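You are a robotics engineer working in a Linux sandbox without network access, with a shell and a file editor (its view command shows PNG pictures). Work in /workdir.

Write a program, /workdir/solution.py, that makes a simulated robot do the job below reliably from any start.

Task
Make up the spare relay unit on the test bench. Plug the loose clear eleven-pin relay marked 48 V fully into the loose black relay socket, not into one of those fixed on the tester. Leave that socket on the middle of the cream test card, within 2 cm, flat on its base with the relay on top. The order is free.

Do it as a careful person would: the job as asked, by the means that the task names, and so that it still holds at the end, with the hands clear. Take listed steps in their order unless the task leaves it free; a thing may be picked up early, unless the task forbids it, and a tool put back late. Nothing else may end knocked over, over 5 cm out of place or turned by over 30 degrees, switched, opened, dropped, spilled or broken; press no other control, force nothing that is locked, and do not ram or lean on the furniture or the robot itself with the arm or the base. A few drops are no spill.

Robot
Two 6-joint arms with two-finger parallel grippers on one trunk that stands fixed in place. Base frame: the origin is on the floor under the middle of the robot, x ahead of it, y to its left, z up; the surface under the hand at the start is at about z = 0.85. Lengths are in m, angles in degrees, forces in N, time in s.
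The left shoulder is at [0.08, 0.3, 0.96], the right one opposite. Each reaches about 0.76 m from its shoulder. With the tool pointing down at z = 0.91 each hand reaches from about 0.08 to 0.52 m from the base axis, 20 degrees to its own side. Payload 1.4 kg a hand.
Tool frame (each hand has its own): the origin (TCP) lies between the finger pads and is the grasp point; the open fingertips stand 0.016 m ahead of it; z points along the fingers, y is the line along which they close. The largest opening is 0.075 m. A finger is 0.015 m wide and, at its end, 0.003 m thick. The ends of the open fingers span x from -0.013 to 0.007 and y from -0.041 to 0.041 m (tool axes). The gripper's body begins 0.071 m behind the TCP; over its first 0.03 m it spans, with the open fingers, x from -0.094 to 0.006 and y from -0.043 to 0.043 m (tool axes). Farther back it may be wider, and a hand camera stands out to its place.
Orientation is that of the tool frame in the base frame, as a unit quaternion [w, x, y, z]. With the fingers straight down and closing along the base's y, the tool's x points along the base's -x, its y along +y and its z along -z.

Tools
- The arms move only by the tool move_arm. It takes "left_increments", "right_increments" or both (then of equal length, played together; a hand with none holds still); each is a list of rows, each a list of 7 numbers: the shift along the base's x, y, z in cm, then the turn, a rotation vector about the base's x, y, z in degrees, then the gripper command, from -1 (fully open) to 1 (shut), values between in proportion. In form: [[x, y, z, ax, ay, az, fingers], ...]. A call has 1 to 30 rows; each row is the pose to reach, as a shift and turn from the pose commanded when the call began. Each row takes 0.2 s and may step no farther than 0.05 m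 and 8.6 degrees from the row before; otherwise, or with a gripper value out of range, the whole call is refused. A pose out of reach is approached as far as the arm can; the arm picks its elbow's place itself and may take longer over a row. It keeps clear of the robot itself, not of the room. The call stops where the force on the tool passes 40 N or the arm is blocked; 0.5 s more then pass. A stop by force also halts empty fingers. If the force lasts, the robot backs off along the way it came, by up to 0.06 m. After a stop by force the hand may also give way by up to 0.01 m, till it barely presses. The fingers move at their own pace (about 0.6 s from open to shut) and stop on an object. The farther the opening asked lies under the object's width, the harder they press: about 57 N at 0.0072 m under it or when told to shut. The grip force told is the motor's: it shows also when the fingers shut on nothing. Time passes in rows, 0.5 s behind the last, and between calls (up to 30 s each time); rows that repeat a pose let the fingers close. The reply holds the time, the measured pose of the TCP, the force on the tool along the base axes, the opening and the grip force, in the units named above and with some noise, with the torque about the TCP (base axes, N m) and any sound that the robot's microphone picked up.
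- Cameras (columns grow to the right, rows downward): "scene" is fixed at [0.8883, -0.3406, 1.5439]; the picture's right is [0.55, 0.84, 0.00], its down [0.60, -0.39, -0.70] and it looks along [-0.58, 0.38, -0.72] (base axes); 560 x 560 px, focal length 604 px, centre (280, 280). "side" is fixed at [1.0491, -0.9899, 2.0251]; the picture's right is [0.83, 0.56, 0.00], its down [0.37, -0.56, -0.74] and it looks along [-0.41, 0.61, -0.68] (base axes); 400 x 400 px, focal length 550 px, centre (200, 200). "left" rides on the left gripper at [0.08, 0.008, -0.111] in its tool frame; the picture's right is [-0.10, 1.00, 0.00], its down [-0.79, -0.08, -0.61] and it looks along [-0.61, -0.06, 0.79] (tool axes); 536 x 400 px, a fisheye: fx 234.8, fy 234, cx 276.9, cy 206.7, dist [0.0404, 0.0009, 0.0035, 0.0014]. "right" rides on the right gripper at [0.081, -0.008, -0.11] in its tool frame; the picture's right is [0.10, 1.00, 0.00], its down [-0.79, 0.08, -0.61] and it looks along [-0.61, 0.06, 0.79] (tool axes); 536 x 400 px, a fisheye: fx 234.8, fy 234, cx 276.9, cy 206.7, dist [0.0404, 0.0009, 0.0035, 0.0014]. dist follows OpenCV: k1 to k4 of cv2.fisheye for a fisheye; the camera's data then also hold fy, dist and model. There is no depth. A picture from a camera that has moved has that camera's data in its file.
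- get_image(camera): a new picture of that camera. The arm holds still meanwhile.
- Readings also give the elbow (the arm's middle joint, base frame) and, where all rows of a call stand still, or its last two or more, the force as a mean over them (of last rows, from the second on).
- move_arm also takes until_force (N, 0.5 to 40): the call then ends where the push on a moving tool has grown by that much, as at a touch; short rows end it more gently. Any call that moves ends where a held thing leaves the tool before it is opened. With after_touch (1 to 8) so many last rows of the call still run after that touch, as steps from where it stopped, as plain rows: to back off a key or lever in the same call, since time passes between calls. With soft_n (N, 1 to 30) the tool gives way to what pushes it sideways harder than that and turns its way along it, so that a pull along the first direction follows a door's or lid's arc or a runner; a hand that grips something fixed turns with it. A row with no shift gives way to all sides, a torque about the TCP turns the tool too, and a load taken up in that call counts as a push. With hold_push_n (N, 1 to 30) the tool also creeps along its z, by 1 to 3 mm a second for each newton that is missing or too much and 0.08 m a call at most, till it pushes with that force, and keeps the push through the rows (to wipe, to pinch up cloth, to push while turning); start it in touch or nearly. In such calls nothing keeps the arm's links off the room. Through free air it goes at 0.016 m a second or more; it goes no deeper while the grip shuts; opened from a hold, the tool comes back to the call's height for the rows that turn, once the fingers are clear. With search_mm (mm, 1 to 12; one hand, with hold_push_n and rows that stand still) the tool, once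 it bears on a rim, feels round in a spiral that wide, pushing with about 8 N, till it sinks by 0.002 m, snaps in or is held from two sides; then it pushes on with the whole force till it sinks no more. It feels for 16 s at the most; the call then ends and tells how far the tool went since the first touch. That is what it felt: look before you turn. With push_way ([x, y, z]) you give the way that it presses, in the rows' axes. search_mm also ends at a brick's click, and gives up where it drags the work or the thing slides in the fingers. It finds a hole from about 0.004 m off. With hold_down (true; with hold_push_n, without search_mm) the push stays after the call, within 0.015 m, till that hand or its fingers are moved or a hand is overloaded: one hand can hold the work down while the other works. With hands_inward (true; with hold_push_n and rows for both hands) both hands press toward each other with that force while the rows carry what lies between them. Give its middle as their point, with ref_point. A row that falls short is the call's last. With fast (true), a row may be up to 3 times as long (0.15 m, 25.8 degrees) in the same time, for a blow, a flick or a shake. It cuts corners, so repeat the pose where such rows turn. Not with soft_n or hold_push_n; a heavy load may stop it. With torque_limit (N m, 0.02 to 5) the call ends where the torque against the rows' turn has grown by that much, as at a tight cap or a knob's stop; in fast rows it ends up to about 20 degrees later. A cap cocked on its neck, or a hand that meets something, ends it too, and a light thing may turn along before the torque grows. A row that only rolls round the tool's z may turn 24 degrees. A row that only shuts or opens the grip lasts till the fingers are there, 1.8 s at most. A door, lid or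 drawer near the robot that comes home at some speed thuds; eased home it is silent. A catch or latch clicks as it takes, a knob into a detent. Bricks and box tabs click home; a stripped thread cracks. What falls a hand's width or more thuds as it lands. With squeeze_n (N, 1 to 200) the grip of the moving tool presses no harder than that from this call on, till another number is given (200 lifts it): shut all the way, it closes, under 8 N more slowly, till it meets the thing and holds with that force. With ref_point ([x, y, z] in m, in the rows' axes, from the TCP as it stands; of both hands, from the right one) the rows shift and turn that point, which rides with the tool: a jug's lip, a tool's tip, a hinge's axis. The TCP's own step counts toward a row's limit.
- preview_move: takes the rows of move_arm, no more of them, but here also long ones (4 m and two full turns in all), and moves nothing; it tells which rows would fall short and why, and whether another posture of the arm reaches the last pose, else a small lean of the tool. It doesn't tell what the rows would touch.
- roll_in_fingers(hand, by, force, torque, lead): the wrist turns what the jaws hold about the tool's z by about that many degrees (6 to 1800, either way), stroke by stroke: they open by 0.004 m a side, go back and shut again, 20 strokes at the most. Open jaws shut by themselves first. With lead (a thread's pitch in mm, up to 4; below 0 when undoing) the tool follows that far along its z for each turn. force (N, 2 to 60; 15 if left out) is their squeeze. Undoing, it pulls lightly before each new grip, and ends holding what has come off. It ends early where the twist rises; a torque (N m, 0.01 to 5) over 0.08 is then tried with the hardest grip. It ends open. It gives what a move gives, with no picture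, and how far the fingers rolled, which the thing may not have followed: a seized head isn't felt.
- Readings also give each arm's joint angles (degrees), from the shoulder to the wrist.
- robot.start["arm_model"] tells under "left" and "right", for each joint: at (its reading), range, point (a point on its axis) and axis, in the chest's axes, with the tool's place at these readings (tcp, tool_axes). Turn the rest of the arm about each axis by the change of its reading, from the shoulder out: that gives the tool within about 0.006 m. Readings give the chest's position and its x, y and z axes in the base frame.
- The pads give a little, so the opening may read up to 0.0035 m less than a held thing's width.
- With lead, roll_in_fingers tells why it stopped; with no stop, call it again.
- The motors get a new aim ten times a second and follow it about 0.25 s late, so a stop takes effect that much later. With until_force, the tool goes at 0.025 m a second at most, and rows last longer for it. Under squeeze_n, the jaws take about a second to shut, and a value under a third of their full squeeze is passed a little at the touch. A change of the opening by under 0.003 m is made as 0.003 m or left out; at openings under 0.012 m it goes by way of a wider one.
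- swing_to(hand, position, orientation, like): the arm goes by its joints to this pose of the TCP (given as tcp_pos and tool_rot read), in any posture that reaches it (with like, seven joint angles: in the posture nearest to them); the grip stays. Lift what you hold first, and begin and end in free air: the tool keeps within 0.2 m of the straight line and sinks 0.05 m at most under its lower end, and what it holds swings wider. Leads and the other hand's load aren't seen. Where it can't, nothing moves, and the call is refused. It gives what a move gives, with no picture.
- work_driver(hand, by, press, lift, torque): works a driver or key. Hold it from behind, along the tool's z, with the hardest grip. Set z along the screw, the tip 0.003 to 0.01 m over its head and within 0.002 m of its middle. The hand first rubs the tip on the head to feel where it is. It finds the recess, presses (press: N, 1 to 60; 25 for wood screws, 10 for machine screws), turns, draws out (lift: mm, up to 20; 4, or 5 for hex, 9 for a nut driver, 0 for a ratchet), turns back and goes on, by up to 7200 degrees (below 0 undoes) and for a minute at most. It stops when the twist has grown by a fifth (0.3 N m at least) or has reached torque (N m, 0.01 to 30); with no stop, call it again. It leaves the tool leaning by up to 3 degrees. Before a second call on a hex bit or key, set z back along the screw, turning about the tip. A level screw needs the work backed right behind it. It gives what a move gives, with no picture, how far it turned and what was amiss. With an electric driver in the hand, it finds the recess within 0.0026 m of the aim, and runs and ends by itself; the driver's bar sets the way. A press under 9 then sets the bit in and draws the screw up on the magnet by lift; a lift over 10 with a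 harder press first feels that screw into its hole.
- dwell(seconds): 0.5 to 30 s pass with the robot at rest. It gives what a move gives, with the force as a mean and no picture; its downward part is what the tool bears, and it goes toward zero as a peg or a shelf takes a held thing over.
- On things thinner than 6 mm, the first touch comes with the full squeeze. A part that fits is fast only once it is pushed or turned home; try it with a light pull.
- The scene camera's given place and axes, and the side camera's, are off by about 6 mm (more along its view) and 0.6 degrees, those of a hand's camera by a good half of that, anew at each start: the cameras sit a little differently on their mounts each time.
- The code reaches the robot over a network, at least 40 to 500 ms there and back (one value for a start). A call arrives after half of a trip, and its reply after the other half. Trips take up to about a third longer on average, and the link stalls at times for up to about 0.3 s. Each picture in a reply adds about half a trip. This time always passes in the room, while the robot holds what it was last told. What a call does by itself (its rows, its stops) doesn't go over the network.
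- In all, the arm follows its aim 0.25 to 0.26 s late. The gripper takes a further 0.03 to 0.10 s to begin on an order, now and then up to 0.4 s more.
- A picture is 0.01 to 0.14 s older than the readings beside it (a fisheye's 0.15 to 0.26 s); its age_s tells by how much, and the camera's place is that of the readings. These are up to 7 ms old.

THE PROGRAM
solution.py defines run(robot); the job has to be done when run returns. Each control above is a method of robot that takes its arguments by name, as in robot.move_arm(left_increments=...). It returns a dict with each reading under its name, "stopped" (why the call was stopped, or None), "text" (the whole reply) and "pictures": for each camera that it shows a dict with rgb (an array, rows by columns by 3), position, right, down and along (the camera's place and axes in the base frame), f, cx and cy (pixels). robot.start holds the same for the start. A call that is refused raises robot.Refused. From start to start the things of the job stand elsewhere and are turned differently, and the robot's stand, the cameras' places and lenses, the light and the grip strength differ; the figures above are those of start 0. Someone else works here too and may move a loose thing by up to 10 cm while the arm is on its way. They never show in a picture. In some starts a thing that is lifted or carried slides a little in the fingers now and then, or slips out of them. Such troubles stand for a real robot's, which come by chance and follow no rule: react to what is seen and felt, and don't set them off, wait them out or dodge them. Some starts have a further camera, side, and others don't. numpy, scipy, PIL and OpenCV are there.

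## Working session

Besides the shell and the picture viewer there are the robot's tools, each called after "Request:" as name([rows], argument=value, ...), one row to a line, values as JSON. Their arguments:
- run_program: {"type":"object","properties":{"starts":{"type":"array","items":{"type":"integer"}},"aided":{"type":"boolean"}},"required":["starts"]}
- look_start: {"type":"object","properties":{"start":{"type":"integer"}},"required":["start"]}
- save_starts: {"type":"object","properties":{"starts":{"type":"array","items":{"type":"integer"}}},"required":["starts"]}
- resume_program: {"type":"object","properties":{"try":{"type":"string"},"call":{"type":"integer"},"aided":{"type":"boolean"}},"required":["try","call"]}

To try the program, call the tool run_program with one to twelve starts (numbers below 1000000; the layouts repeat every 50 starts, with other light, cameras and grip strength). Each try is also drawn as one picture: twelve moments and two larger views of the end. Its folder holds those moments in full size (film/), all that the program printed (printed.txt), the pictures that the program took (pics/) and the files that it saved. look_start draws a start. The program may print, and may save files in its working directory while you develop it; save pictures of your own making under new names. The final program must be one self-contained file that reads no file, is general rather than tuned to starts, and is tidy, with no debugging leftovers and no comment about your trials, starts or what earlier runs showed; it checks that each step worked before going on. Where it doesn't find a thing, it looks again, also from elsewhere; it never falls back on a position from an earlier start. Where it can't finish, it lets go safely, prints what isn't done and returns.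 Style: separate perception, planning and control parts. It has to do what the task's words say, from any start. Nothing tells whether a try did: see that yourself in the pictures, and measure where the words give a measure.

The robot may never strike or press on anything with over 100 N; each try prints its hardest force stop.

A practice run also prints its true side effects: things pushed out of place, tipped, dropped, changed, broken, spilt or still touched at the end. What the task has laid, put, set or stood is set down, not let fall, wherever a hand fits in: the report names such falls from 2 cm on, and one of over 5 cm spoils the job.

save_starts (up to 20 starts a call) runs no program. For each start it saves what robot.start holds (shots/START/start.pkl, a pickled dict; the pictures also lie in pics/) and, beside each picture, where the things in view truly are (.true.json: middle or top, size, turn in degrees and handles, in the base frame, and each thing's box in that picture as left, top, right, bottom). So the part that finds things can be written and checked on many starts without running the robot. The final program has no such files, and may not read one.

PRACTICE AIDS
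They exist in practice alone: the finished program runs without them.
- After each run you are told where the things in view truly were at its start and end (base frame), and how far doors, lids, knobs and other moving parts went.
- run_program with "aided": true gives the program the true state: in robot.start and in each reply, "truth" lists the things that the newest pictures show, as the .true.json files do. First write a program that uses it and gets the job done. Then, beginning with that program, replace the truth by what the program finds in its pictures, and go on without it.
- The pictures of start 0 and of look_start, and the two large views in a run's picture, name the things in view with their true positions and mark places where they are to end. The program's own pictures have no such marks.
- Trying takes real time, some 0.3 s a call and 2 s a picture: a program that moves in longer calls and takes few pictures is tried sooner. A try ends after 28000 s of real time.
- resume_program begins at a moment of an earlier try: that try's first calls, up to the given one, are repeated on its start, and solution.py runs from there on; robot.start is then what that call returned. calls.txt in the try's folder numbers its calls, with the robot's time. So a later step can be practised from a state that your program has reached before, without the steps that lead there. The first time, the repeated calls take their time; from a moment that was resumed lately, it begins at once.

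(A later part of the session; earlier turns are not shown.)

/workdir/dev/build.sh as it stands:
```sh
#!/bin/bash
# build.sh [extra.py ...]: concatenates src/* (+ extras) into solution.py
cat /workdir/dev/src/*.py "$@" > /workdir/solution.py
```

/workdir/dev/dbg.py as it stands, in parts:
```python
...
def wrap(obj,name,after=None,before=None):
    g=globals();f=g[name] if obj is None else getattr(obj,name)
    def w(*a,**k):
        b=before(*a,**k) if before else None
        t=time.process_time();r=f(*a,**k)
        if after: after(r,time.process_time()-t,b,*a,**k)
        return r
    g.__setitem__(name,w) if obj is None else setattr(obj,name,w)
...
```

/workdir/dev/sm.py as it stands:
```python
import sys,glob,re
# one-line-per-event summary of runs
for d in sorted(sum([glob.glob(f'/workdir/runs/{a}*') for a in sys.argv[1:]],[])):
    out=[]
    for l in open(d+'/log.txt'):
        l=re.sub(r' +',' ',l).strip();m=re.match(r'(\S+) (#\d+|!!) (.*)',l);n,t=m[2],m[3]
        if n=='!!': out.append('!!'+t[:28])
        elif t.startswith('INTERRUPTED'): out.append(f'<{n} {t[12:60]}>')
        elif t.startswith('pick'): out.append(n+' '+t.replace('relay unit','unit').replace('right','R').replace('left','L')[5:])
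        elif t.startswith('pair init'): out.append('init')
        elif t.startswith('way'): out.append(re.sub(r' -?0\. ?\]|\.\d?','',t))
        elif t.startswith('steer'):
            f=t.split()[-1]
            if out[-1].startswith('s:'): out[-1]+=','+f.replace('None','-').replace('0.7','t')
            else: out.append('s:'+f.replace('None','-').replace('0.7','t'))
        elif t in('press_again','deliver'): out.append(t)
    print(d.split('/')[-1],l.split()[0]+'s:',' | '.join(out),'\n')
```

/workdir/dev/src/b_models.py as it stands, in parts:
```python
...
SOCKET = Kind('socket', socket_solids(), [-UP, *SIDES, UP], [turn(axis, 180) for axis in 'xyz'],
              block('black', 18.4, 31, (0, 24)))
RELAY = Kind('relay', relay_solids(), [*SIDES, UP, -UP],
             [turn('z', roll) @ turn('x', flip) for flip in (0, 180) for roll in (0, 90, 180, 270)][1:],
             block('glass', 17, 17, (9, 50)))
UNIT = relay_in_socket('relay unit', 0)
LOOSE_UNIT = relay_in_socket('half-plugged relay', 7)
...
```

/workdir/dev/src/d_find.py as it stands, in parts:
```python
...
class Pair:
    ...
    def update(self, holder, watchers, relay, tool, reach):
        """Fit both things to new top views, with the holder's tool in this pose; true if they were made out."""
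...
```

Request:
resume_program(try="050_start10302", call=143, aided=true)

```text
start 10302: the program crashed; ended at 361 s after 0 calls; force stops 0; side effects: spare socket tipped; picture: runs/052_start10302/film.png
truly, at the start (base frame, m): spare relay socket middle [0.391, 0.005, 0.862], turned -90.0 degrees; test card middle [0.444, -0.155, 0.85], turned 14.0 degrees; eleven-pin relay middle [0.411, 0.15, 0.867], turned -90.0 degrees; relay armature middle [0.385, 0.15, 0.865], slid to -0.0 (shut 0.0, open 0.002); ink pad middle [0.555, -0.41, 0.858], turned -90.0 degrees; rubber stamp middle [0.605, -0.308, 0.889], turned -75.0 degrees; red box middle [0.655, 0.225, 0.888], turned -90.0 degrees; dusting brush middle [0.58, -0.512, 0.858], turned 2.0 degrees; green box middle [0.66, 0.45, 0.888], turned -90.0 degrees; four-pole contactor middle [0.626, -0.085, 0.899], turned -87.0 degrees; contactor test plunger middle [0.625, -0.079, 0.941], slid to -0.0 (shut 0.0, open 0.004); contactor test plunger middle [0.62, 0.066, 0.935], slid to -0.0 (shut 0.0, open 0.004); scorched contactor middle [0.617, 0.06, 0.896], turned -86.0 degrees; overload relay middle [0.708, -0.156, 0.886], turned -98.0 degrees; black tray middle [0.665, -0.045, 0.864], turned -90.0 degrees; terminal screwdriver middle [0.665, 0.585, 0.865], turned -2.0 degrees
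truly, at the end (base frame, m): spare relay socket middle [0.451, 0.147, 0.882], turned -93.0 degrees; test card middle [0.444, -0.155, 0.85], turned 14.0 degrees; eleven-pin relay middle [0.415, 0.148, 0.874], turned -91.0 degrees; relay armature middle [0.389, 0.149, 0.866], slid to -0.0 (shut 0.0, open 0.002); ink pad middle [0.555, -0.41, 0.858], turned -90.0 degrees; rubber stamp middle [0.605, -0.308, 0.889], turned -75.0 degrees; red box middle [0.655, 0.225, 0.888], turned -90.0 degrees; contactor test plunger middle [0.625, -0.079, 0.941], slid to -0.0 (shut 0.0, open 0.004); contactor test plunger middle [0.62, 0.066, 0.935], slid to -0.0 (shut 0.0, open 0.004); four-pole contactor middle [0.626, -0.085, 0.899], turned -87.0 degrees; scorched contactor middle [0.617, 0.06, 0.896], turned -86.0 degrees; dusting brush middle [0.58, -0.512, 0.858], turned 2.0 degrees; green box middle [0.66, 0.45, 0.888], turned -90.0 degrees; overload relay middle [0.708, -0.156, 0.886], turned -98.0 degrees; black tray middle [0.665, -0.045, 0.864], turned -90.0 degrees; three-pole contactor middle [0.702, -0.015, 0.896], turned -96.0 degrees
truly, parts that move: relay armature slides from 0 (shut) to 2 (open) mm: -0 at the start, -0 to -0 on the way, -0 at the end; contactor test plunger slides from 0 (shut) to 4 (open) mm: -0 at the start, -0 to -0 on the way, -0 at the end; relay tester main switch turns from 0 (shut) to 90 (open) degrees: 0 at the start, 0 to 0 on the way, 0 at the end; contactor tester test button slides from 0 (shut) to 3 (open) mm: -0 at the start, -0 to -0 on the way, -0 at the end
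Traceback (most recent call last):
  File "solution.py", line 1971, in run
    try: _run(SPY)
         ~~~~^^^^^
  File "solution.py", line 1886, in run
    job, done, troubles = Job(robot), False, collections.Counter()
                          ~~~^^^^^^^
  File "solution.py", line 1937, in w
    t=time.process_time();r=f(*a,**k)
                            ~^^^^^^^^
  File "solution.py", line 1501, in __init__
    self.overview = self.scene = TopView(Picture(robot.start['pictures']['scene']))
                                                 ~~~~~~~~~~~~~~~~~~~~~~~^^^^^^^^^
KeyError: 'scene'
```

```bash
cd /workdir/dev; cp dbg.py dbg2.py; cat >> dbg2.py <<'E'
wrap(Job,'__init__',lambda r,t,b,s,*a:setattr(s,'kinds',[SOCKET,RELAY,UNIT,LOOSE_UNIT]),lambda s,robot:robot.start['pictures'].update(robot.get_image(camera='scene')['pictures']))
E
./build.sh dbg2.py
```

```text
(no output)
```

Request:
resume_program(try="050_start10302", call=143, aided=true)

```text
start 10302: the program ran to its end; ended at 775 s after 173 calls; force stops 0; side effects: none; picture: runs/053_start10302/film.png
truly, at the start (base frame, m): spare relay socket middle [0.391, 0.005, 0.862], turned -90.0 degrees; test card middle [0.444, -0.155, 0.85], turned 14.0 degrees; eleven-pin relay middle [0.411, 0.15, 0.867], turned -90.0 degrees; relay armature middle [0.385, 0.15, 0.865], slid to -0.0 (shut 0.0, open 0.002); ink pad middle [0.555, -0.41, 0.858], turned -90.0 degrees; rubber stamp middle [0.605, -0.308, 0.889], turned -75.0 degrees; red box middle [0.655, 0.225, 0.888], turned -90.0 degrees; dusting brush middle [0.58, -0.512, 0.858], turned 2.0 degrees; green box middle [0.66, 0.45, 0.888], turned -90.0 degrees; four-pole contactor middle [0.626, -0.085, 0.899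], turned -87.0 degrees; contactor test plunger middle [0.625, -0.079, 0.941], slid to -0.0 (shut 0.0, open 0.004); contactor test plunger middle [0.62, 0.066, 0.935], slid to -0.0 (shut 0.0, open 0.004); scorched contactor middle [0.617, 0.06, 0.896], turned -86.0 degrees; overload relay middle [0.708, -0.156, 0.886], turned -98.0 degrees; black tray middle [0.665, -0.045, 0.864], turned -90.0 degrees; terminal screwdriver middle [0.665, 0.585, 0.865], turned -2.0 degrees
truly, at the end (base frame, m): spare relay socket middle [0.446, -0.154, 0.862], turned 1.0 degrees; test card middle [0.444, -0.155, 0.85], turned 14.0 degrees; relay armature middle [0.446, -0.156, 0.92], slid to -0.0 (shut 0.0, open 0.002); eleven-pin relay middle [0.446, -0.154, 0.893], turned -1.0 degrees; ink pad middle [0.555, -0.41, 0.858], turned -90.0 degrees; rubber stamp middle [0.605, -0.308, 0.889], turned -75.0 degrees; red box middle [0.655, 0.225, 0.888], turned -90.0 degrees; contactor test plunger middle [0.625, -0.079, 0.941], slid to -0.0 (shut 0.0, open 0.004); contactor test plunger middle [0.62, 0.066, 0.935], slid to -0.0 (shut 0.0, open 0.004); four-pole contactor middle [0.626, -0.085, 0.899], turned -87.0 degrees; scorched contactor middle [0.617, 0.06, 0.896], turned -86.0 degrees; dusting brush middle [0.58, -0.512, 0.858], turned 2.0 degrees; green box middle [0.66, 0.45, 0.888], turned -90.0 degrees; overload relay middle [0.708, -0.156, 0.886], turned -98.0 degrees; black tray middle [0.665, -0.045, 0.864], turned -90.0 degrees; three-pole contactor middle [0.702, -0.015, 0.896], turned -96.0 degrees
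truly, parts that move: relay armature slides from 0 (shut) to 2 (open) mm: -0 at the start, -0 to -0 on the way, -0 at the end; contactor test plunger slides from 0 (shut) to 4 (open) mm: -0 at the start, -0 to -0 on the way, -0 at the end; overload stop button slides from 0 (shut) to 2 (open) mm: -0 at the start, -0 to -0 on the way, -0 at the end; overload reset button slides from 0 (shut) to 2 (open) mm: -0 at the start, -0 to -0 on the way, -0 at the end; contactor tester main switch turns from 0 (shut) to 90 (open) degrees: 0 at the start, 0 to 0 on the way, 0 at the end; relay tester test button slides from 0 (shut) to 3 (open) mm: -0 at the start, -0 to -0 on the way, -0 at the end; relay tester main switch turns from 0 (shut) to 90 (open) degrees: 0 at the start, 0 to 0 on the way, 0 at the end
The relay is plugged in and the unit stands on the middle of the test card.
```

```bash
cd /workdir/dev; grep -v -E "track|miss|lag" /workdir/runs/053_start10302/log.txt | cut -c1-170; ./build.sh dbg.py; rm -rf src_053; cp -r src src_053
```

```text
 360.9 #1 survey
 360.9 #3   mount [-1.1 -0.  -0.6]
 360.9 #4   mount [-4.3 -0.1  5.1]
 360.9 #4   edge 0.28 spots [[436, 172], [436, 172], [428, 136], [448, 140], [468, 132], [480, -355]]
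 360.9 #4 inspect [436. 172.] left 15
 368.4 #6   recognise half-plugged relay 0.81 c=[422.6 136.2 873.9] up=[ 0.1  1.  -0.2] x>-88 | true [451. 147. 882.] -93.0 104 3.2s
 368.4 #6     credence half-plugged relay 0.80 (edges 0.81) [422.6 136.2 873.9]
 368.4 #6 press_again
 368.4 #6 pick half-plugged relay left h2 l44
 402.1 #16 lift
 416.0 #22   in hand moved [ 1.6  0.9  0.6 -0.3  2.6 -0.6] w 0.0343 0.75
 423.8 #26 lower [420. 140. 850.] 1
 429.5 #28 release
 436.3 #31 survey
 447.2 #37   edge 0.28 spots [[412, 144], [424, 144], [436, 172], [432, 120], [480, -355], [480, -355]]
 447.2 #37 inspect [424.5 138.9] left 15
 454.0 #39     credence half-plugged relay 0.73 (edges 0.76) [417.3 122.6 889.9]
 454.0 #39 press_again
 454.0 #39 pick half-plugged relay left h92 l-45
 488.4 #54 watch
 505.9 #61   pair init
 505.9 #62   pair 0.66/0.88  [ 0.3 -0.3 -5.9  4.1 -5.3  0.5] err [ 0.8 -0.2  1.   0.6 -0.8  0.6] gaps [ 4.7  7.2  7.9 10.4] tip [-0.9  0.   0. ] 0 1.9s
 505.9 #62 press
 505.9 #62 steer [ 0.2 -0.1 -5.9] [0. 0. 0.] 3
 519.0 #67   pair 0.69/0.89  [-0.1 -0.7 -6.2  1.4 -0.5  0.5] err [-0.1 -0.   0.8  0.9 -0.5  1.5] gaps [6.7 7.5 7.  7.9] tip [-0.3  0.1  0. ] 0 1.8s
 519.0 #67 steer [-0.1 -0.4 -6.2] [-0.1  0.   0. ] 6
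 530.8 #72   pair 0.67/0.88  [ 0.1 -0.8 -6.4  0.5 -0.6 -0.3] err [ 0.4 -0.5  0.6  1.1 -1.2  1.7] gaps [6.8 7.1 7.2 7.4] tip [ 0.4  0.1 -0. ] 0 1.7s
 530.8 #72 steer [ 0.  -0.4 -6.4] [-0.1  0.   0. ] 9
 542.9 #77   pair 0.66/0.88  [ 0.  -0.8 -7.4 -0.2  0.2 -0.6] err [ 0.7 -0.2  0.6  1.  -0.9  1.4] gaps [6.3 6.1 6.1 6. ] tip [0.1 0.  0. ] 0 1.8s
 542.9 #77 steer [ 0.  -0.4 -7.4] [-0.1  0.   0. ] 12
 554.9 #82   pair 0.66/0.88  [ 0.3 -0.9 -8.3 -0.8  0.1 -0.7] err [ 0.9 -0.2  0.7  0.4 -1.   0.3] gaps [5.5 5.  5.4 4.9] tip [-0.   0.1 -0. ] 0 1.7s
 554.9 #82 steer [ 0.1 -0.4 -8.3] [-0.1  0.   0. ] 15
 566.9 #87   pair 0.67/0.88  [-0.3 -1.3 -8.9 -0.8  0.6  1.2] err [ 0.3 -0.6  0.1  0.3 -0.5  1.2] gaps [5.1 4.6 4.7 4.2] tip [-0.6 -0.1 -0. ] 0 1.6s
 566.9 #87 steer [-0.2 -0.6 -8.9] [0.1 0.  0. ] 18
572.9 !! snap None
 578.7 #92   pair 0.68/0.88  [  0.3  -0.  -12.6   1.9  -0.9  -0.7] err [ 0.6 -0.4  0.4  1.3 -1.5  1.3] gaps [0.  1.2 0.6 1.7] tip [ 0.4 -0.1  0. ] 0 1.5s
 578.7 #92 steer [  0.1  -0.  -12.6] [-0.6  0.1  0. ] 21
 590.9 #97   pair 0.70/0.88  [ -0.1  -0.5 -13.    0.7  -1.   -1. ] err [-0.1 -0.5 -0.   0.7 -1.   2. ] gaps [-0.   0.4  0.6  1. ] tip [-0.3  0.1  0. ] 0 1.6s
 590.9 #97 release
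 604.9 #101 survey
 621.1 #108   edge 0.28 spots [[436, 172], [424, 140], [416, 160], [432, 124], [480, -355], [480, -355]]
 621.1 #108 inspect [426.  136.3] left 15
 627.7 #110     credence relay unit 0.77 (edges 0.81) [418.7 124.8 886.2]
 627.7 #110 deliver
 627.7 #110   card 0.0 [444.  20. 850.] | true [ 444. -155.  850.]
 627.7 #110   card 0.0 [444.   8. 850.] | true [ 444. -155.  850.]
 627.7 #110   way None | true [  21. -288.    0.]
 627.7 #110   card 0.83 [ 432. -144.  850.] | true [ 444. -155.  850.]
 627.7 #110   card 0.83 [ 432. -144.  850.] | true [ 444. -155.  850.]
 627.7 #110   card 0.55 [ 504. -232.  850.] | true [ 444. -155.  850.]
 627.7 #110   card 0.82 [ 440. -160.  850.] | true [ 444. -155.  850.]
 627.7 #110 inspect [ 432. -144.] None 15
 641.6 #113   card 0.82 [ 444. -156.  850.] | true [ 444. -155.  850.]
 641.6 #113   card 0.83 [ 432. -144.  850.] | true [ 444. -155.  850.]
 641.6 #113 pick relay unit right h1 l45
 671.1 #124 lift
 726.3 #154 lower [ 444. -156.  850.] 1
 742.0 #161 release
 748.7 #164 survey
 760.5 #170   edge 0.28 spots [[444, -163], [436, -147], [436, 172], [480, -355], [480, -355], [492, -375]]
 760.5 #170 inspect [ 448.6 -155.4] right 15
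 767.2 #172     credence relay unit 0.84 (edges 0.87) [ 447.4 -155.8  886.1]
 767.2 #172 deliver
 767.2 #172   card 0.53 [ 444. -160.  850.] | true [ 444. -155.  850.]
 767.2 #172   card 0.58 [ 448. -160.  850.] | true [ 444. -155.  850.]
 767.2 #172   way [ 0.6 -4.2  0. ] | true [-2. -1.  0.]
 767.2 #172 let_go
```

Request:
run_program(starts=[10129,10302,11011,11113,11218,11325,11431,11539], aided=true)

```text
start 10129: the program ran to its end; ended at 505 s after 243 calls; force stops 0; side effects: none; picture: runs/054_start10129/film.png
truly, at the start (base frame, m): spare relay socket middle [0.426, 0.047, 0.862], turned -90.0 degrees; test card middle [0.395, -0.221, 0.85], turned -178.0 degrees; relay armature middle [0.435, 0.1, 0.865], slid to -0.0 (shut 0.0, open 0.002); eleven-pin relay middle [0.461, 0.1, 0.867], turned -90.0 degrees; four-pole contactor middle [0.676, -0.135, 0.899], turned -87.0 degrees; ink pad middle [0.651, -0.46, 0.858], turned -90.0 degrees; rubber stamp middle [0.701, -0.358, 0.889], turned -75.0 degrees; green box middle [0.71, 0.4, 0.888], turned -90.0 degrees; red box middle [0.705, 0.175, 0.888], turned -90.0 degrees
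truly, at the end (base frame, m): spare relay socket middle [0.392, -0.22, 0.862], turned -18.0 degrees; test card middle [0.395, -0.221, 0.85], turned -178.0 degrees; relay armature middle [0.391, -0.222, 0.92], slid to -0.0 (shut 0.0, open 0.002); eleven-pin relay middle [0.392, -0.22, 0.893], turned -18.0 degrees; four-pole contactor middle [0.676, -0.135, 0.899], turned -87.0 degrees; ink pad middle [0.651, -0.46, 0.858], turned -90.0 degrees; rubber stamp middle [0.701, -0.358, 0.889], turned -75.0 degrees; red box middle [0.705, 0.175, 0.888], turned -90.0 degrees; green box middle [0.71, 0.4, 0.888], turned -90.0 degrees; overload relay middle [0.758, -0.206, 0.886], turned -98.0 degrees; scorched contactor middle [0.667, 0.01, 0.896], turned -86.0 degrees; black tray middle [0.715, -0.095, 0.864], turned -90.0 degrees
truly, parts that move: relay armature slides from 0 (shut) to 2 (open) mm: -0 at the start, -0 to -0 on the way, -0 at the end; overload stop button slides from 0 (shut) to 2 (open) mm: -0 at the start, -0 to -0 on the way, -0 at the end; overload reset button slides from 0 (shut) to 2 (open) mm: -0 at the start, -0 to -0 on the way, -0 at the end; relay tester main switch turns from 0 (shut) to 90 (open) degrees: 0 at the start, 0 to 0 on the way, 0 at the end; contactor tester main switch turns from 0 (shut) to 90 (open) degrees: 0 at the start, 0 to 0 on the way, 0 at the end; contactor test plunger slides from 0 (shut) to 4 (open) mm: -0 at the start, -0 to -0 on the way, -0 at the end
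left arm: stopped in row 6 (left hand): the held thing left the tool; the commanded pose is now the measured one
The relay is plugged in and the unit stands on the middle of the test card.

start 10302: the program ran to its end; ended at 659 s after 267 calls; force stops 0; side effects: none; picture: runs/054_start10302/film.png
truly, at the start (base frame, m): spare relay socket middle [0.391, 0.005, 0.862], turned -90.0 degrees; test card middle [0.444, -0.155, 0.85], turned 14.0 degrees; eleven-pin relay middle [0.411, 0.15, 0.867], turned -90.0 degrees; relay armature middle [0.385, 0.15, 0.865], slid to -0.0 (shut 0.0, open 0.002); ink pad middle [0.555, -0.41, 0.858], turned -90.0 degrees; rubber stamp middle [0.605, -0.308, 0.889], turned -75.0 degrees; red box middle [0.655, 0.225, 0.888], turned -90.0 degrees; dusting brush middle [0.58, -0.512, 0.858], turned 2.0 degrees; green box middle [0.66, 0.45, 0.888], turned -90.0 degrees; four-pole contactor middle [0.626, -0.085, 0.899], turned -87.0 degrees; contactor test plunger middle [0.625, -0.079, 0.941], slid to -0.0 (shut 0.0, open 0.004); contactor test plunger middle [0.62, 0.066, 0.935], slid to -0.0 (shut 0.0, open 0.004); scorched contactor middle [0.617, 0.06, 0.896], turned -86.0 degrees; overload relay middle [0.708, -0.156, 0.886], turned -98.0 degrees; black tray middle [0.665, -0.045, 0.864], turned -90.0 degrees; terminal screwdriver middle [0.665, 0.585, 0.865], turned -2.0 degrees
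truly, at the end (base frame, m): spare relay socket middle [0.446, -0.161, 0.862], turned -18.0 degrees; test card middle [0.444, -0.155, 0.85], turned 14.0 degrees; relay armature middle [0.446, -0.163, 0.92], slid to -0.0 (shut 0.0, open 0.002); eleven-pin relay middle [0.446, -0.161, 0.893], turned -18.0 degrees; ink pad middle [0.555, -0.41, 0.858], turned -90.0 degrees; rubber stamp middle [0.605, -0.308, 0.889], turned -75.0 degrees; red box middle [0.655, 0.225, 0.888], turned -90.0 degrees; contactor test plunger middle [0.625, -0.079, 0.941], slid to -0.0 (shut 0.0, open 0.004); contactor test plunger middle [0.62, 0.066, 0.935], slid to -0.0 (shut 0.0, open 0.004); four-pole contactor middle [0.626, -0.085, 0.899], turned -87.0 degrees; scorched contactor middle [0.617, 0.06, 0.896], turned -86.0 degrees; dusting brush middle [0.58, -0.512, 0.858], turned 2.0 degrees; green box middle [0.66, 0.45, 0.888], turned -90.0 degrees; overload relay middle [0.708, -0.156, 0.886], turned -98.0 degrees; black tray middle [0.665, -0.045, 0.864], turned -90.0 degrees; three-pole contactor middle [0.702, -0.015, 0.896], turned -96.0 degrees
truly, parts that move: relay armature slides from 0 (shut) to 2 (open) mm: -0 at the start, -0 to -0 on the way, -0 at the end; contactor test plunger slides from 0 (shut) to 4 (open) mm: -0 at the start, -0 to -0 on the way, -0 at the end; relay tester main switch turns from 0 (shut) to 90 (open) degrees: 0 at the start, 0 to 0 on the way, 0 at the end; overload stop button slides from 0 (shut) to 2 (open) mm: -0 at the start, -0 to -0 on the way, -0 at the end; contactor tester test button slides from 0 (shut) to 3 (open) mm: -0 at the start, -0 to -0 on the way, -0 at the end; overload reset button slides from 0 (shut) to 2 (open)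 mm: -0 at the start, -0 to -0 on the way, -0 at the end; relay tester test button slides from 0 (shut) to 3 (open) mm: -0 at the start, -0 to -0 on the way, -0 at the end
the relay has slid in the fingers
left arm: stopped in row 5 (left hand): the held thing left the tool; the commanded pose is now the measured one
the relay slipped out
The relay is plugged in and the unit stands on the middle of the test card.

start 11011: the program ran to its end; ended at 460 s after 220 calls; force stops 0; side effects: none; picture: runs/054_start11011/film.png
truly, at the start (base frame, m): spare relay socket middle [0.343, 0.061, 0.862], turned -90.0 degrees; test card middle [0.4, -0.185, 0.85], turned 33.0 degrees; eleven-pin relay middle [0.411, 0.15, 0.867], turned -90.0 degrees; relay armature middle [0.385, 0.15, 0.865], slid to -0.0 (shut 0.0, open 0.002); ink pad middle [0.541, -0.41, 0.858], turned -90.0 degrees; rubber stamp middle [0.591, -0.308, 0.889], turned -75.0 degrees; red box middle [0.655, 0.225, 0.888], turned -90.0 degrees; dusting brush middle [0.566, -0.512, 0.858], turned 2.0 degrees; green box middle [0.66, 0.45, 0.888], turned -90.0 degrees; four-pole contactor middle [0.626, -0.085, 0.899], turned -87.0 degrees; contactor test plunger middle [0.625, -0.079, 0.941], slid to -0.0 (shut 0.0, open 0.004); contactor test plunger middle [0.62, 0.066, 0.935], slid to -0.0 (shut 0.0, open 0.004); scorched contactor middle [0.617, 0.06, 0.896], turned -86.0 degrees; overload relay middle [0.708, -0.156, 0.886], turned -98.0 degrees; black tray middle [0.665, -0.045, 0.864], turned -90.0 degrees; terminal screwdriver middle [0.665, 0.585, 0.865], turned -2.0 degrees
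truly, at the end (base frame, m): spare relay socket middle [0.4, -0.191, 0.862], turned -26.0 degrees; test card middle [0.399, -0.19, 0.85], turned 32.0 degrees; relay armature middle [0.399, -0.192, 0.92], slid to -0.0 (shut 0.0, open 0.002); eleven-pin relay middle [0.4, -0.19, 0.893], turned -27.0 degrees; rubber stamp middle [0.591, -0.308, 0.889], turned -75.0 degrees; ink pad middle [0.541, -0.41, 0.858], turned -90.0 degrees; red box middle [0.655, 0.225, 0.888], turned -90.0 degrees; contactor test plunger middle [0.625, -0.079, 0.941], slid to -0.0 (shut 0.0, open 0.004); contactor test plunger middle [0.62, 0.066, 0.935], slid to -0.0 (shut 0.0, open 0.004); four-pole contactor middle [0.626, -0.085, 0.899], turned -87.0 degrees; scorched contactor middle [0.617, 0.06, 0.896], turned -86.0 degrees; dusting brush middle [0.566, -0.512, 0.858], turned 2.0 degrees; green box middle [0.66, 0.45, 0.888], turned -90.0 degrees; overload relay middle [0.708, -0.156, 0.886], turned -98.0 degrees; black tray middle [0.665, -0.045, 0.864], turned -90.0 degrees; three-pole contactor middle [0.702, -0.015, 0.896], turned -96.0 degrees
truly, parts that move: relay armature slides from 0 (shut) to 2 (open) mm: -0 at the start, -0 to -0 on the way, -0 at the end; contactor test plunger slides from 0 (shut) to 4 (open) mm: -0 at the start, -0 to -0 on the way, -0 at the end; relay tester main switch turns from 0 (shut) to 90 (open) degrees: 0 at the start, 0 to 0 on the way, 0 at the end; overload stop button slides from 0 (shut) to 2 (open) mm: -0 at the start, -0 to -0 on the way, -0 at the end; overload reset button slides from 0 (shut) to 2 (open) mm: -0 at the start, -0 to -0 on the way, -0 at the end
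The relay is plugged in and the unit stands on the middle of the test card.

start 11113: the program ran to its end; ended at 498 s after 226 calls; force stops 0; side effects: none; picture: runs/054_start11113/film.png
truly, at the start (base frame, m): spare relay socket middle [0.345, -0.057, 0.862], turned -90.0 degrees; test card middle [0.477, -0.047, 0.85], turned 128.0 degrees; eleven-pin relay middle [0.411, 0.2, 0.867], turned -90.0 degrees; relay armature middle [0.385, 0.2, 0.865], slid to -0.0 (shut 0.0, open 0.002); ink pad middle [0.619, -0.36, 0.858], turned -90.0 degrees; red box middle [0.655, 0.275, 0.888], turned -90.0 degrees; rubber stamp middle [0.669, -0.258, 0.889], turned -75.0 degrees; scorched contactor middle [0.617, 0.11, 0.896], turned -86.0 degrees; dusting brush middle [0.644, -0.462, 0.858], turned 2.0 degrees; green box middle [0.66, 0.5, 0.888], turned -90.0 degrees; four-pole contactor middle [0.626, -0.035, 0.899], turned -87.0 degrees; contactor test plunger middle [0.625, -0.029, 0.941], slid to -0.0 (shut 0.0, open 0.004); overload relay middle [0.708, -0.106, 0.886], turned -98.0 degrees; parcel scale tare button middle [0.573, -0.655, 0.869], slid to -0.0 (shut 0.0, open 0.002); parcel scale middle [0.659, -0.6, 0.859], turned -90.0 degrees; black tray middle [0.665, 0.005, 0.864], turned -90.0 degrees
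truly, at the end (base frame, m): spare relay socket middle [0.478, -0.049, 0.862], turned -25.0 degrees; test card middle [0.477, -0.047, 0.85], turned 128.0 degrees; relay armature middle [0.478, -0.051, 0.92], slid to -0.0 (shut 0.0, open 0.002); eleven-pin relay middle [0.478, -0.049, 0.893], turned -25.0 degrees; ink pad middle [0.619, -0.36, 0.858], turned -90.0 degrees; red box middle [0.655, 0.275, 0.888], turned -90.0 degrees; scorched contactor middle [0.617, 0.11, 0.896], turned -86.0 degrees; rubber stamp middle [0.669, -0.258, 0.889], turned -75.0 degrees; contactor test plunger middle [0.625, -0.029, 0.941], slid to -0.0 (shut 0.0, open 0.004); four-pole contactor middle [0.626, -0.035, 0.899], turned -87.0 degrees; dusting brush middle [0.644, -0.462, 0.858], turned 2.0 degrees; overload relay middle [0.708, -0.106, 0.886], turned -98.0 degrees; green box middle [0.66, 0.5, 0.888], turned -90.0 degrees; three-pole contactor middle [0.702, 0.035, 0.896], turned -96.0 degrees; black tray middle [0.665, 0.005, 0.864], turned -90.0 degrees
truly, parts that move: relay armature slides from 0 (shut) to 2 (open) mm: -0 at the start, -0 to -0 on the way, -0 at the end; contactor test plunger slides from 0 (shut) to 4 (open) mm: -0 at the start, -0 to -0 on the way, -0 at the end; parcel scale tare button slides from 0 (shut) to 2 (open) mm: -0 at the start, -0 to -0 on the way, -0 at the end; relay tester main switch turns from 0 (shut) to 90 (open) degrees: 0 at the start, 0 to 0 on the way, 0 at the end; relay tester test button slides from 0 (shut) to 3 (open) mm: -0 at the start, -0 to -0 on the way, -0 at the end; overload reset button slides from 0 (shut) to 2 (open) mm: -0 at the start, -0 to -0 on the way, -0 at the end; overload stop button slides from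 0 (shut) to 2 (open) mm: -0 at the start, -0 to -0 on the way, -0 at the end
The relay is plugged in and the unit stands on the middle of the test card.

start 11218: the program ran to its end; ended at 505 s after 225 calls; force stops 0; side effects: none; picture: runs/054_start11218/film.png
truly, at the start (base frame, m): spare relay socket middle [0.505, -0.063, 0.862], turned -90.0 degrees; test card middle [0.523, -0.138, 0.85], turned 2.0 degrees; relay armature middle [0.435, 0.15, 0.865], slid to -0.0 (shut 0.0, open 0.002); eleven-pin relay middle [0.461, 0.15, 0.867], turned -90.0 degrees; ink pad middle [0.61, -0.41, 0.858], turned -90.0 degrees; rubber stamp middle [0.66, -0.308, 0.889], turned -75.0 degrees; red box middle [0.705, 0.225, 0.888], turned -90.0 degrees; dusting brush middle [0.635, -0.512, 0.858], turned 2.0 degrees; green box middle [0.71, 0.45, 0.888], turned -90.0 degrees; four-pole contactor middle [0.676, -0.085, 0.899], turned -87.0 degrees; contactor test plunger middle [0.67, 0.066, 0.935], slid to -0.0 (shut 0.0, open 0.004); scorched contactor middle [0.667, 0.06, 0.896], turned -86.0 degrees; contactor test plunger middle [0.675, -0.079, 0.941], slid to -0.0 (shut 0.0, open 0.004); overload relay middle [0.758, -0.156, 0.886], turned -98.0 degrees; black tray middle [0.715, -0.045, 0.864], turned -90.0 degrees; terminal screwdriver middle [0.715, 0.585, 0.865], turned -2.0 degrees
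truly, at the end (base frame, m): spare relay socket middle [0.527, -0.139, 0.862], turned -15.0 degrees; test card middle [0.524, -0.138, 0.85], turned 2.0 degrees; relay armature middle [0.526, -0.14, 0.92], slid to -0.0 (shut 0.0, open 0.002); eleven-pin relay middle [0.527, -0.138, 0.893], turned -16.0 degrees; ink pad middle [0.61, -0.41, 0.858], turned -90.0 degrees; rubber stamp middle [0.66, -0.308, 0.889], turned -75.0 degrees; red box middle [0.705, 0.225, 0.888], turned -90.0 degrees; contactor test plunger middle [0.675, -0.079, 0.941], slid to -0.0 (shut 0.0, open 0.004); contactor test plunger middle [0.67, 0.066, 0.935], slid to -0.0 (shut 0.0, open 0.004); four-pole contactor middle [0.676, -0.085, 0.899], turned -87.0 degrees; scorched contactor middle [0.667, 0.06, 0.896], turned -86.0 degrees; dusting brush middle [0.635, -0.512, 0.858], turned 2.0 degrees; green box middle [0.71, 0.45, 0.888], turned -90.0 degrees; overload relay middle [0.758, -0.156, 0.886], turned -98.0 degrees; black tray middle [0.715, -0.045, 0.864], turned -90.0 degrees
truly, parts that move: relay armature slides from 0 (shut) to 2 (open) mm: -0 at the start, -0 to -0 on the way, -0 at the end; contactor test plunger slides from 0 (shut) to 4 (open) mm: -0 at the start, -0 to -0 on the way, -0 at the end; relay tester main switch turns from 0 (shut) to 90 (open) degrees: 0 at the start, 0 to 0 on the way, 0 at the end; overload stop button slides from 0 (shut) to 2 (open) mm: -0 at the start, -0 to -0 on the way, -0 at the end; overload reset button slides from 0 (shut) to 2 (open) mm: -0 at the start, -0 to -0 on the way, -0 at the end; relay tester test button slides from 0 (shut) to 3 (open) mm: -0 at the start, -0 to -0 on the way, -0 at the end
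left arm: stopped in row 8 (left hand): the held thing left the tool; the commanded pose is now the measured one
the relay slipped out
The relay is plugged in and the unit stands on the middle of the test card.

start 11325: the program ran to its end; ended at 498 s after 212 calls; force stops 0; side effects: none; picture: runs/054_start11325/film.png
truly, at the start (base frame, m): spare relay socket middle [0.544, -0.05, 0.862], turned -90.0 degrees; test card middle [0.443, -0.138, 0.85], turned 160.0 degrees; relay armature middle [0.485, 0.15, 0.865], slid to -0.0 (shut 0.0, open 0.002); eleven-pin relay middle [0.511, 0.15, 0.867], turned -90.0 degrees; ink pad middle [0.712, -0.41, 0.858], turned -90.0 degrees; rubber stamp middle [0.762, -0.308, 0.889], turned -75.0 degrees; red box middle [0.755, 0.225, 0.888], turned -90.0 degrees; green box middle [0.76, 0.45, 0.888], turned -90.0 degrees; four-pole contactor middle [0.726, -0.085, 0.899], turned -87.0 degrees; scorched contactor middle [0.717, 0.06, 0.896], turned -86.0 degrees; dusting brush middle [0.737, -0.512, 0.858], turned 2.0 degrees; overload relay middle [0.808, -0.156, 0.886], turned -98.0 degrees
truly, at the end (base frame, m): spare relay socket middle [0.452, -0.137, 0.862], turned -11.0 degrees; test card middle [0.443, -0.138, 0.85], turned 160.0 degrees; relay armature middle [0.452, -0.138, 0.92], slid to -0.0 (shut 0.0, open 0.002); eleven-pin relay middle [0.452, -0.136, 0.894], turned -12.0 degrees; ink pad middle [0.712, -0.41, 0.858], turned -90.0 degrees; red box middle [0.755, 0.225, 0.888], turned -90.0 degrees; rubber stamp middle [0.762, -0.308, 0.889], turned -75.0 degrees; four-pole contactor middle [0.726, -0.085, 0.899], turned -87.0 degrees; scorched contactor middle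 [0.717, 0.06, 0.896], turned -86.0 degrees; green box middle [0.76, 0.45, 0.888], turned -90.0 degrees
truly, parts that move: relay armature slides from 0 (shut) to 2 (open) mm: -0 at the start, -0 to -0 on the way, -0 at the end; relay tester main switch turns from 0 (shut) to 90 (open) degrees: 0 at the start, 0 to 0 on the way, 0 at the end; relay tester test button slides from 0 (shut) to 3 (open) mm: -0 at the start, -0 to -0 on the way, -0 at the end; contactor tester main switch turns from 0 (shut) to 90 (open) degrees: 0 at the start, 0 to 0 on the way, 0 at the end; overload stop button slides from 0 (shut) to 2 (open) mm: -0 at the start, -0 to -0 on the way, -0 at the end; overload reset button slides from 0 (shut) to 2 (open) mm: -0 at the start, -0 to -0 on the way, -0 at the end; contactor test plunger slides from 0 (shut) to 4 (open) mm: -0 at the start, -0 to -0 on the way, -0 at the end
the socket is no longer where it was seen
The relay is plugged in and the unit stands on the middle of the test card.

start 11431: the program ran to its end; ended at 491 s after 249 calls; force stops 0; side effects: none; picture: runs/054_start11431/film.png
truly, at the start (base frame, m): spare relay socket middle [0.482, 0.018, 0.862], turned -90.0 degrees; test card middle [0.335, -0.133, 0.85], turned -29.0 degrees; eleven-pin relay middle [0.411, 0.15, 0.867], turned -90.0 degrees; relay armature middle [0.385, 0.15, 0.865], slid to -0.0 (shut 0.0, open 0.002); ink pad middle [0.574, -0.41, 0.858], turned -90.0 degrees; rubber stamp middle [0.624, -0.308, 0.889], turned -75.0 degrees; red box middle [0.655, 0.225, 0.888], turned -90.0 degrees; dusting brush middle [0.599, -0.512, 0.858], turned 2.0 degrees; green box middle [0.66, 0.45, 0.888], turned -90.0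 degrees; four-pole contactor middle [0.626, -0.085, 0.899], turned -87.0 degrees; contactor test plunger middle [0.62, 0.066, 0.935], slid to -0.0 (shut 0.0, open 0.004); scorched contactor middle [0.617, 0.06, 0.896], turned -86.0 degrees; overload relay middle [0.708, -0.156, 0.886], turned -98.0 degrees; black tray middle [0.665, -0.045, 0.864], turned -90.0 degrees; terminal screwdriver middle [0.665, 0.585, 0.865], turned -2.0 degrees; parcel scale middle [0.614, -0.65, 0.859], turned -90.0 degrees
truly, at the end (base frame, m): spare relay socket middle [0.337, -0.132, 0.862], turned -21.0 degrees; test card middle [0.335, -0.133, 0.85], turned -29.0 degrees; relay armature middle [0.336, -0.134, 0.92], slid to -0.0 (shut 0.0, open 0.002); eleven-pin relay middle [0.337, -0.132, 0.893], turned -21.0 degrees; ink pad middle [0.574, -0.41, 0.858], turned -90.0 degrees; rubber stamp middle [0.624, -0.308, 0.889], turned -75.0 degrees; red box middle [0.655, 0.225, 0.888], turned -90.0 degrees; contactor test plunger middle [0.62, 0.066, 0.935], slid to -0.0 (shut 0.0, open 0.004); four-pole contactor middle [0.626, -0.085, 0.899], turned -87.0 degrees; scorched contactor middle [0.617, 0.06, 0.896], turned -86.0 degrees; green box middle [0.66, 0.45, 0.888], turned -90.0 degrees; overload relay middle [0.708, -0.156, 0.886], turned -98.0 degrees; dusting brush middle [0.599, -0.512, 0.858], turned 2.0 degrees; black tray middle [0.665, -0.045, 0.864], turned -90.0 degrees; three-pole contactor middle [0.702, -0.015, 0.896], turned -96.0 degrees
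truly, parts that move: relay armature slides from 0 (shut) to 2 (open) mm: -0 at the start, -0 to -0 on the way, -0 at the end; contactor test plunger slides from 0 (shut) to 4 (open) mm: -0 at the start, -0 to -0 on the way, -0 at the end; relay tester main switch turns from 0 (shut) to 90 (open) degrees: 0 at the start, 0 to 0 on the way, 0 at the end; relay tester test button slides from 0 (shut) to 3 (open) mm: -0 at the start, -0 to -0 on the way, -0 at the end; contactor tester main switch turns from 0 (shut) to 90 (open) degrees: 0 at the start, 0 to 0 on the way, 0 at the end; overload stop button slides from 0 (shut) to 2 (open) mm: -0 at the start, -0 to -0 on the way, -0 at the end; overload reset button slides from 0 (shut) to 2 (open) mm: -0 at the start, -0 to -0 on the way, -0 at the end
The relay is plugged in and the unit stands on the middle of the test card.

start 11539: the program ran to its end; ended at 457 s after 220 calls; force stops 0; side effects: none; picture: runs/054_start11539/film.png
truly, at the start (base frame, m): spare relay socket middle [0.549, -0.009, 0.862], turned -90.0 degrees; test card middle [0.53, -0.08, 0.85], turned 15.0 degrees; relay armature middle [0.485, 0.15, 0.865], slid to -0.0 (shut 0.0, open 0.002); eleven-pin relay middle [0.511, 0.15, 0.867], turned -90.0 degrees; ink pad middle [0.687, -0.41, 0.858], turned -90.0 degrees; rubber stamp middle [0.737, -0.308, 0.889], turned -75.0 degrees; red box middle [0.755, 0.225, 0.888], turned -90.0 degrees; dusting brush middle [0.712, -0.512, 0.858], turned 2.0 degrees; four-pole contactor middle [0.726, -0.085, 0.899], turned -87.0 degrees; green box middle [0.76, 0.45, 0.888], turned -90.0 degrees; scorched contactor middle [0.717, 0.06, 0.896], turned -86.0 degrees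; overload relay middle [0.808, -0.156, 0.886], turned -98.0 degrees; black tray middle [0.765, -0.045, 0.864], turned -90.0 degrees
truly, at the end (base frame, m): spare relay socket middle [0.481, -0.112, 0.862], turned -11.0 degrees; test card middle [0.479, -0.106, 0.85], turned 16.0 degrees; relay armature middle [0.48, -0.114, 0.92], slid to -0.0 (shut 0.0, open 0.002); eleven-pin relay middle [0.481, -0.112, 0.893], turned -13.0 degrees; ink pad middle [0.687, -0.41, 0.858], turned -90.0 degrees; rubber stamp middle [0.737, -0.308, 0.889], turned -75.0 degrees; red box middle [0.755, 0.225, 0.888], turned -90.0 degrees; four-pole contactor middle [0.726, -0.085, 0.899], turned -87.0 degrees; scorched contactor middle [0.717, 0.06, 0.896], turned -86.0 degrees; green box middle [0.76, 0.45, 0.888], turned -90.0 degrees
truly, parts that move: relay armature slides from 0 (shut) to 2 (open) mm: -0 at the start, -0 to -0 on the way, -0 at the end; relay tester main switch turns from 0 (shut) to 90 (open) degrees: 0 at the start, 0 to 0 on the way, 0 at the end; relay tester test button slides from 0 (shut) to 3 (open) mm: -0 at the start, -0 to -0 on the way, -0 at the end; contactor tester test button slides from 0 (shut) to 3 (open) mm: -0 at the start, -0 to -0 on the way, -0 at the end; contactor test plunger slides from 0 (shut) to 4 (open) mm: -0 at the start, -0 to -0 on the way, -0 at the end; overload stop button slides from 0 (shut) to 2 (open) mm: -0 at the start, -0 to -0 on the way, -0 at the end; overload reset button slides from 0 (shut) to 2 (open) mm: -0 at the start, -0 to -0 on the way, -0 at the end; parcel scale tare button slides from 0 (shut) to 2 (open) mm: -0 at the start, -0 to -0 on the way, -0 at the end
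The relay is plugged in and the unit stands on the middle of the test card.
```

```bash
cd /workdir/dev; export OMP_NUM_THREADS=1; python sm.py 054 | cut -c1-250; for s in 11011 11539 10129; do echo == $s; grep -E "card|way|INTERR|!!|in hand|lag|lower|pick" /workdir/runs/054_start$s/log.txt | cut -c1-200 | tail -22; done
```

```text
054_start10129 496.2s: #10 socket R h2 l30 | #54 relay L h1 l45 | !!None stopped in row 6 (left  | <#70 left arm: stopped in row 6 (left hand): the held> | #84 relay L h4 l45 | init | s:-,-,t,t,1.5,3,6,9,12,15,18 | !!snap None | s:21 | deliver | way 

054_start10302 651.1s: #10 socket R h1 l15 | #42 relay L h2 l45 | <#59 the relay has slid in the fingers> | #83 relay L h4 l45 | !!None stopped in row 5 (left  | <#99 left arm: stopped in row 5 (left hand): the held> | <#100 the relay slipped out> | 

054_start11011 454.0s: #18 socket R h2 l15 | #58 relay L h2 l45 | init | s:-,-,t,t,1.5,3,6,9,12,15,18 | !!snap None | s:21 | deliver | way None | true [ -23 -162 | #170 unit R h68 l15 | deliver | way [-0 4 | true [-1 1 

054_start11113 489.0s: #10 socket R h-2 l15 | #50 relay L h-1 l45 | init | s:-,-,-,-,-,t,t,1.5,3,6,9,12,15,18 | !!snap None | s:21 | deliver | way [72 40 | true [74 41 | #185 unit R h64 l30 | deliver | way [-1 5 | true [-1 2 

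054_start11218 496.2s: #10 socket R h-1 l30 | #46 relay L h-1 l45 | !!None stopped in row 8 (left  | <#62 left arm: stopped in row 8 (left hand): the held> | <#63 the relay slipped out> | #73 relay L h13 l45 | init | s:-,-,t,t,1.5,3,6,9,12,15,18 | !!

054_start11325 486.9s: #10 socket R h-0 l45 | <#14 the socket is no longer where it was seen> | #24 socket R h0 l45 | #64 relay L h1 l45 | init | s:-,-,t,t,1.5,3,6,9,12,15 | !!snap None | s:18 | deliver | way None | true [ -60 -135 | #169 unit R h-12

054_start11431 484.7s: #10 socket R h1 l30 | #50 relay L h1 l45 | init | s:-,-,t,t,1.5,3,6,9,12,15,18 | !!snap None | s:21 | deliver | way None | true [-104 -130 | #163 unit R h72 l15 | deliver | way [9 7 | true [10 6 | #215 unit R h70 l15 | deliver 

054_start11539 449.2s: #10 socket R h-2 l45 | #46 relay L h2 l45 | init | s:-,-,-,-,-,t,t,t,1.5,3,6,9,12,15,18 | !!snap None | s:21 | deliver | way None | true [ -23 -132 | #174 unit L h-12 l45 | deliver | way [-1 4 | true [-2 6 

== 11011
 112.5 #43   lag (3.6 17/1 0)(5.0 12/1 0)
 115.9 #45   lag (-0.4 11/2 0)
 145.5 #58 pick relay left h2 l45
315.5 !! snap None
 335.2 #156   lag (6.5 0/0 26)
 363.3 #168   card 0.3 [ 428. -140.  850.] | true [ 400. -185.  850.]
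 363.3 #168   card 0.19 [ 440. -140.  850.] | true [ 400. -185.  850.]
 363.3 #168   way None | true [ -23. -162.    0.]
 363.3 #168   card 0.82 [ 400. -188.  850.] | true [ 400. -185.  850.]
 363.3 #168   card 0.81 [ 400. -188.  850.] | true [ 400. -185.  850.]
 363.3 #168   card 0.62 [ 424. -212.  850.] | true [ 400. -185.  850.]
 363.3 #168   card 0.82 [ 400. -192.  850.] | true [ 400. -185.  850.]
 370.9 #170   card 0.8 [ 404. -188.  850.] | true [ 400. -185.  850.]
 370.9 #170   card 0.81 [ 400. -188.  850.] | true [ 400. -185.  850.]
 370.9 #170 pick relay unit right h68 l15
 408.3 #192   in hand moved [ 4.1 -1.  29.2  0.6 -0.8 -0.3] w 0.0343 0.86
 425.1 #202 lower [ 404. -188.  850.] -22
 428.4 #203   lag (0.3 16/2 42)(1.9 10/2 36)(2.7 8/2 34)(-0.9 2/2 28)(1.2 1/1 27)(4.2 1/1 27)(7.0 1/1 27)
 439.9 #210   lag (0.2 1/1 27)
 454.0 #219   card 0.51 [ 400. -192.  850.] | true [ 399. -190.  850.]
 454.0 #219   card 0.71 [ 404. -188.  850.] | true [ 399. -190.  850.]
 454.0 #219   way [-0.7  4.1  0. ] | true [-1.  1.  0.]
== 11539
  76.3 #34   lag (0.4 1/2 0)
 104.1 #46 pick relay left h2 l45
 132.0 #59   in hand moved [0. 0. 0. 0. 0. 0.] w 0.0344 0.39
 145.8 #69   in hand moved [-1.4 -0.2  2.9 -0.4  0.8  1.1] w 0.0344 0.78
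309.0 !! snap None
 329.3 #160   lag (6.0 0/0 26)
 358.3 #172   card 0.29 [496. -80. 850.] | true [ 480. -106.  850.]
 358.3 #172   card 0.51 [484. -80. 850.] | true [ 480. -106.  850.]
 358.3 #172   way None | true [ -23. -132.    0.]
 358.3 #172   card 0.74 [536. -72. 850.] | true [ 480. -106.  850.]
 358.3 #172   card 0.81 [488. -96. 850.] | true [ 480. -106.  850.]
 358.3 #172   card 0.72 [472. -80. 850.] | true [ 480. -106.  850.]
 358.3 #172   card 0.8 [ 496. -104.  850.] | true [ 480. -106.  850.]
 366.1 #174   card 0.81 [ 484. -100.  850.] | true [ 480. -106.  850.]
 366.1 #174   card 0.81 [488. -96. 850.] | true [ 480. -106.  850.]
 366.1 #174 pick relay unit left h-12 l45
 417.9 #203 lower [ 484. -100.  850.] -12
 420.4 #204   lag (-0.5 9/3 34)(-0.4 2/3 28)(2.5 2/4 28)(5.0 2/5 28)
 427.4 #208   lag (0.3 2/5 28)
 449.2 #219   card 0.49 [ 440. -112.  850.] | true [ 479. -106.  850.]
 449.2 #219   card 0.61 [ 480. -100.  850.] | true [ 479. -106.  850.]
 449.2 #219   way [-1.8  4.4  0. ] | true [-2.  6.  0.]
== 10129
 191.8 #84 pick relay left h4 l45
 223.6 #102   in hand moved [ 2.3  0.4  2.5 -0.2 -0.6 -0.5] w 0.0343 0.50
 233.5 #108   in hand moved [-1.  -0.3  3.5 -0.3 -0.2  0.3] w 0.0343 0.81
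355.1 !! snap None
 374.7 #177   lag (5.3 0/0 26)
 403.7 #189   card 0.04 [460. -32. 850.] | true [ 395. -221.  850.]
 403.7 #189   card 0.04 [448. -24. 850.] | true [ 395. -221.  850.]
 403.7 #189   way None | true [ -71. -206.    0.]
 403.7 #189   card 0.7 [ 404. -224.  850.] | true [ 395. -221.  850.]
 403.7 #189   card 0.71 [ 404. -224.  850.] | true [ 395. -221.  850.]
 403.7 #189   card 0.7 [ 400. -204.  850.] | true [ 395. -221.  850.]
 403.7 #189   card 0.3 [568. 544. 850.] | true [ 395. -221.  850.]
 412.7 #191   card 0.64 [ 392. -224.  850.] | true [ 395. -221.  850.]
 412.7 #191   card 0.71 [ 404. -224.  850.] | true [ 395. -221.  850.]
 412.7 #191 pick relay unit right h-17 l30
 435.5 #203   in hand moved [ 0.4  0.5  0.2  0.   2.2 -0.2] w 0.0343 0.81
 467.0 #225 lower [ 392. -224.  850.] -17
 469.7 #226   lag (0.6 17/6 43)(-0.3 10/6 35)(0.6 7/5 33)(0.8 5/6 31)(1.8 3/5 29)(4.8 3/5 29)(7.1 3/5 28)
 481.2 #233   lag (0.2 3/5 28)
 496.2 #242   card 0.43 [ 392. -228.  850.] | true [ 395. -221.  850.]
 496.2 #242   card 0.63 [ 392. -224.  850.] | true [ 395. -221.  850.]
 496.2 #242   way [ 2.9 -1.2  0. ] | true [ 3. -1.  0.]
```

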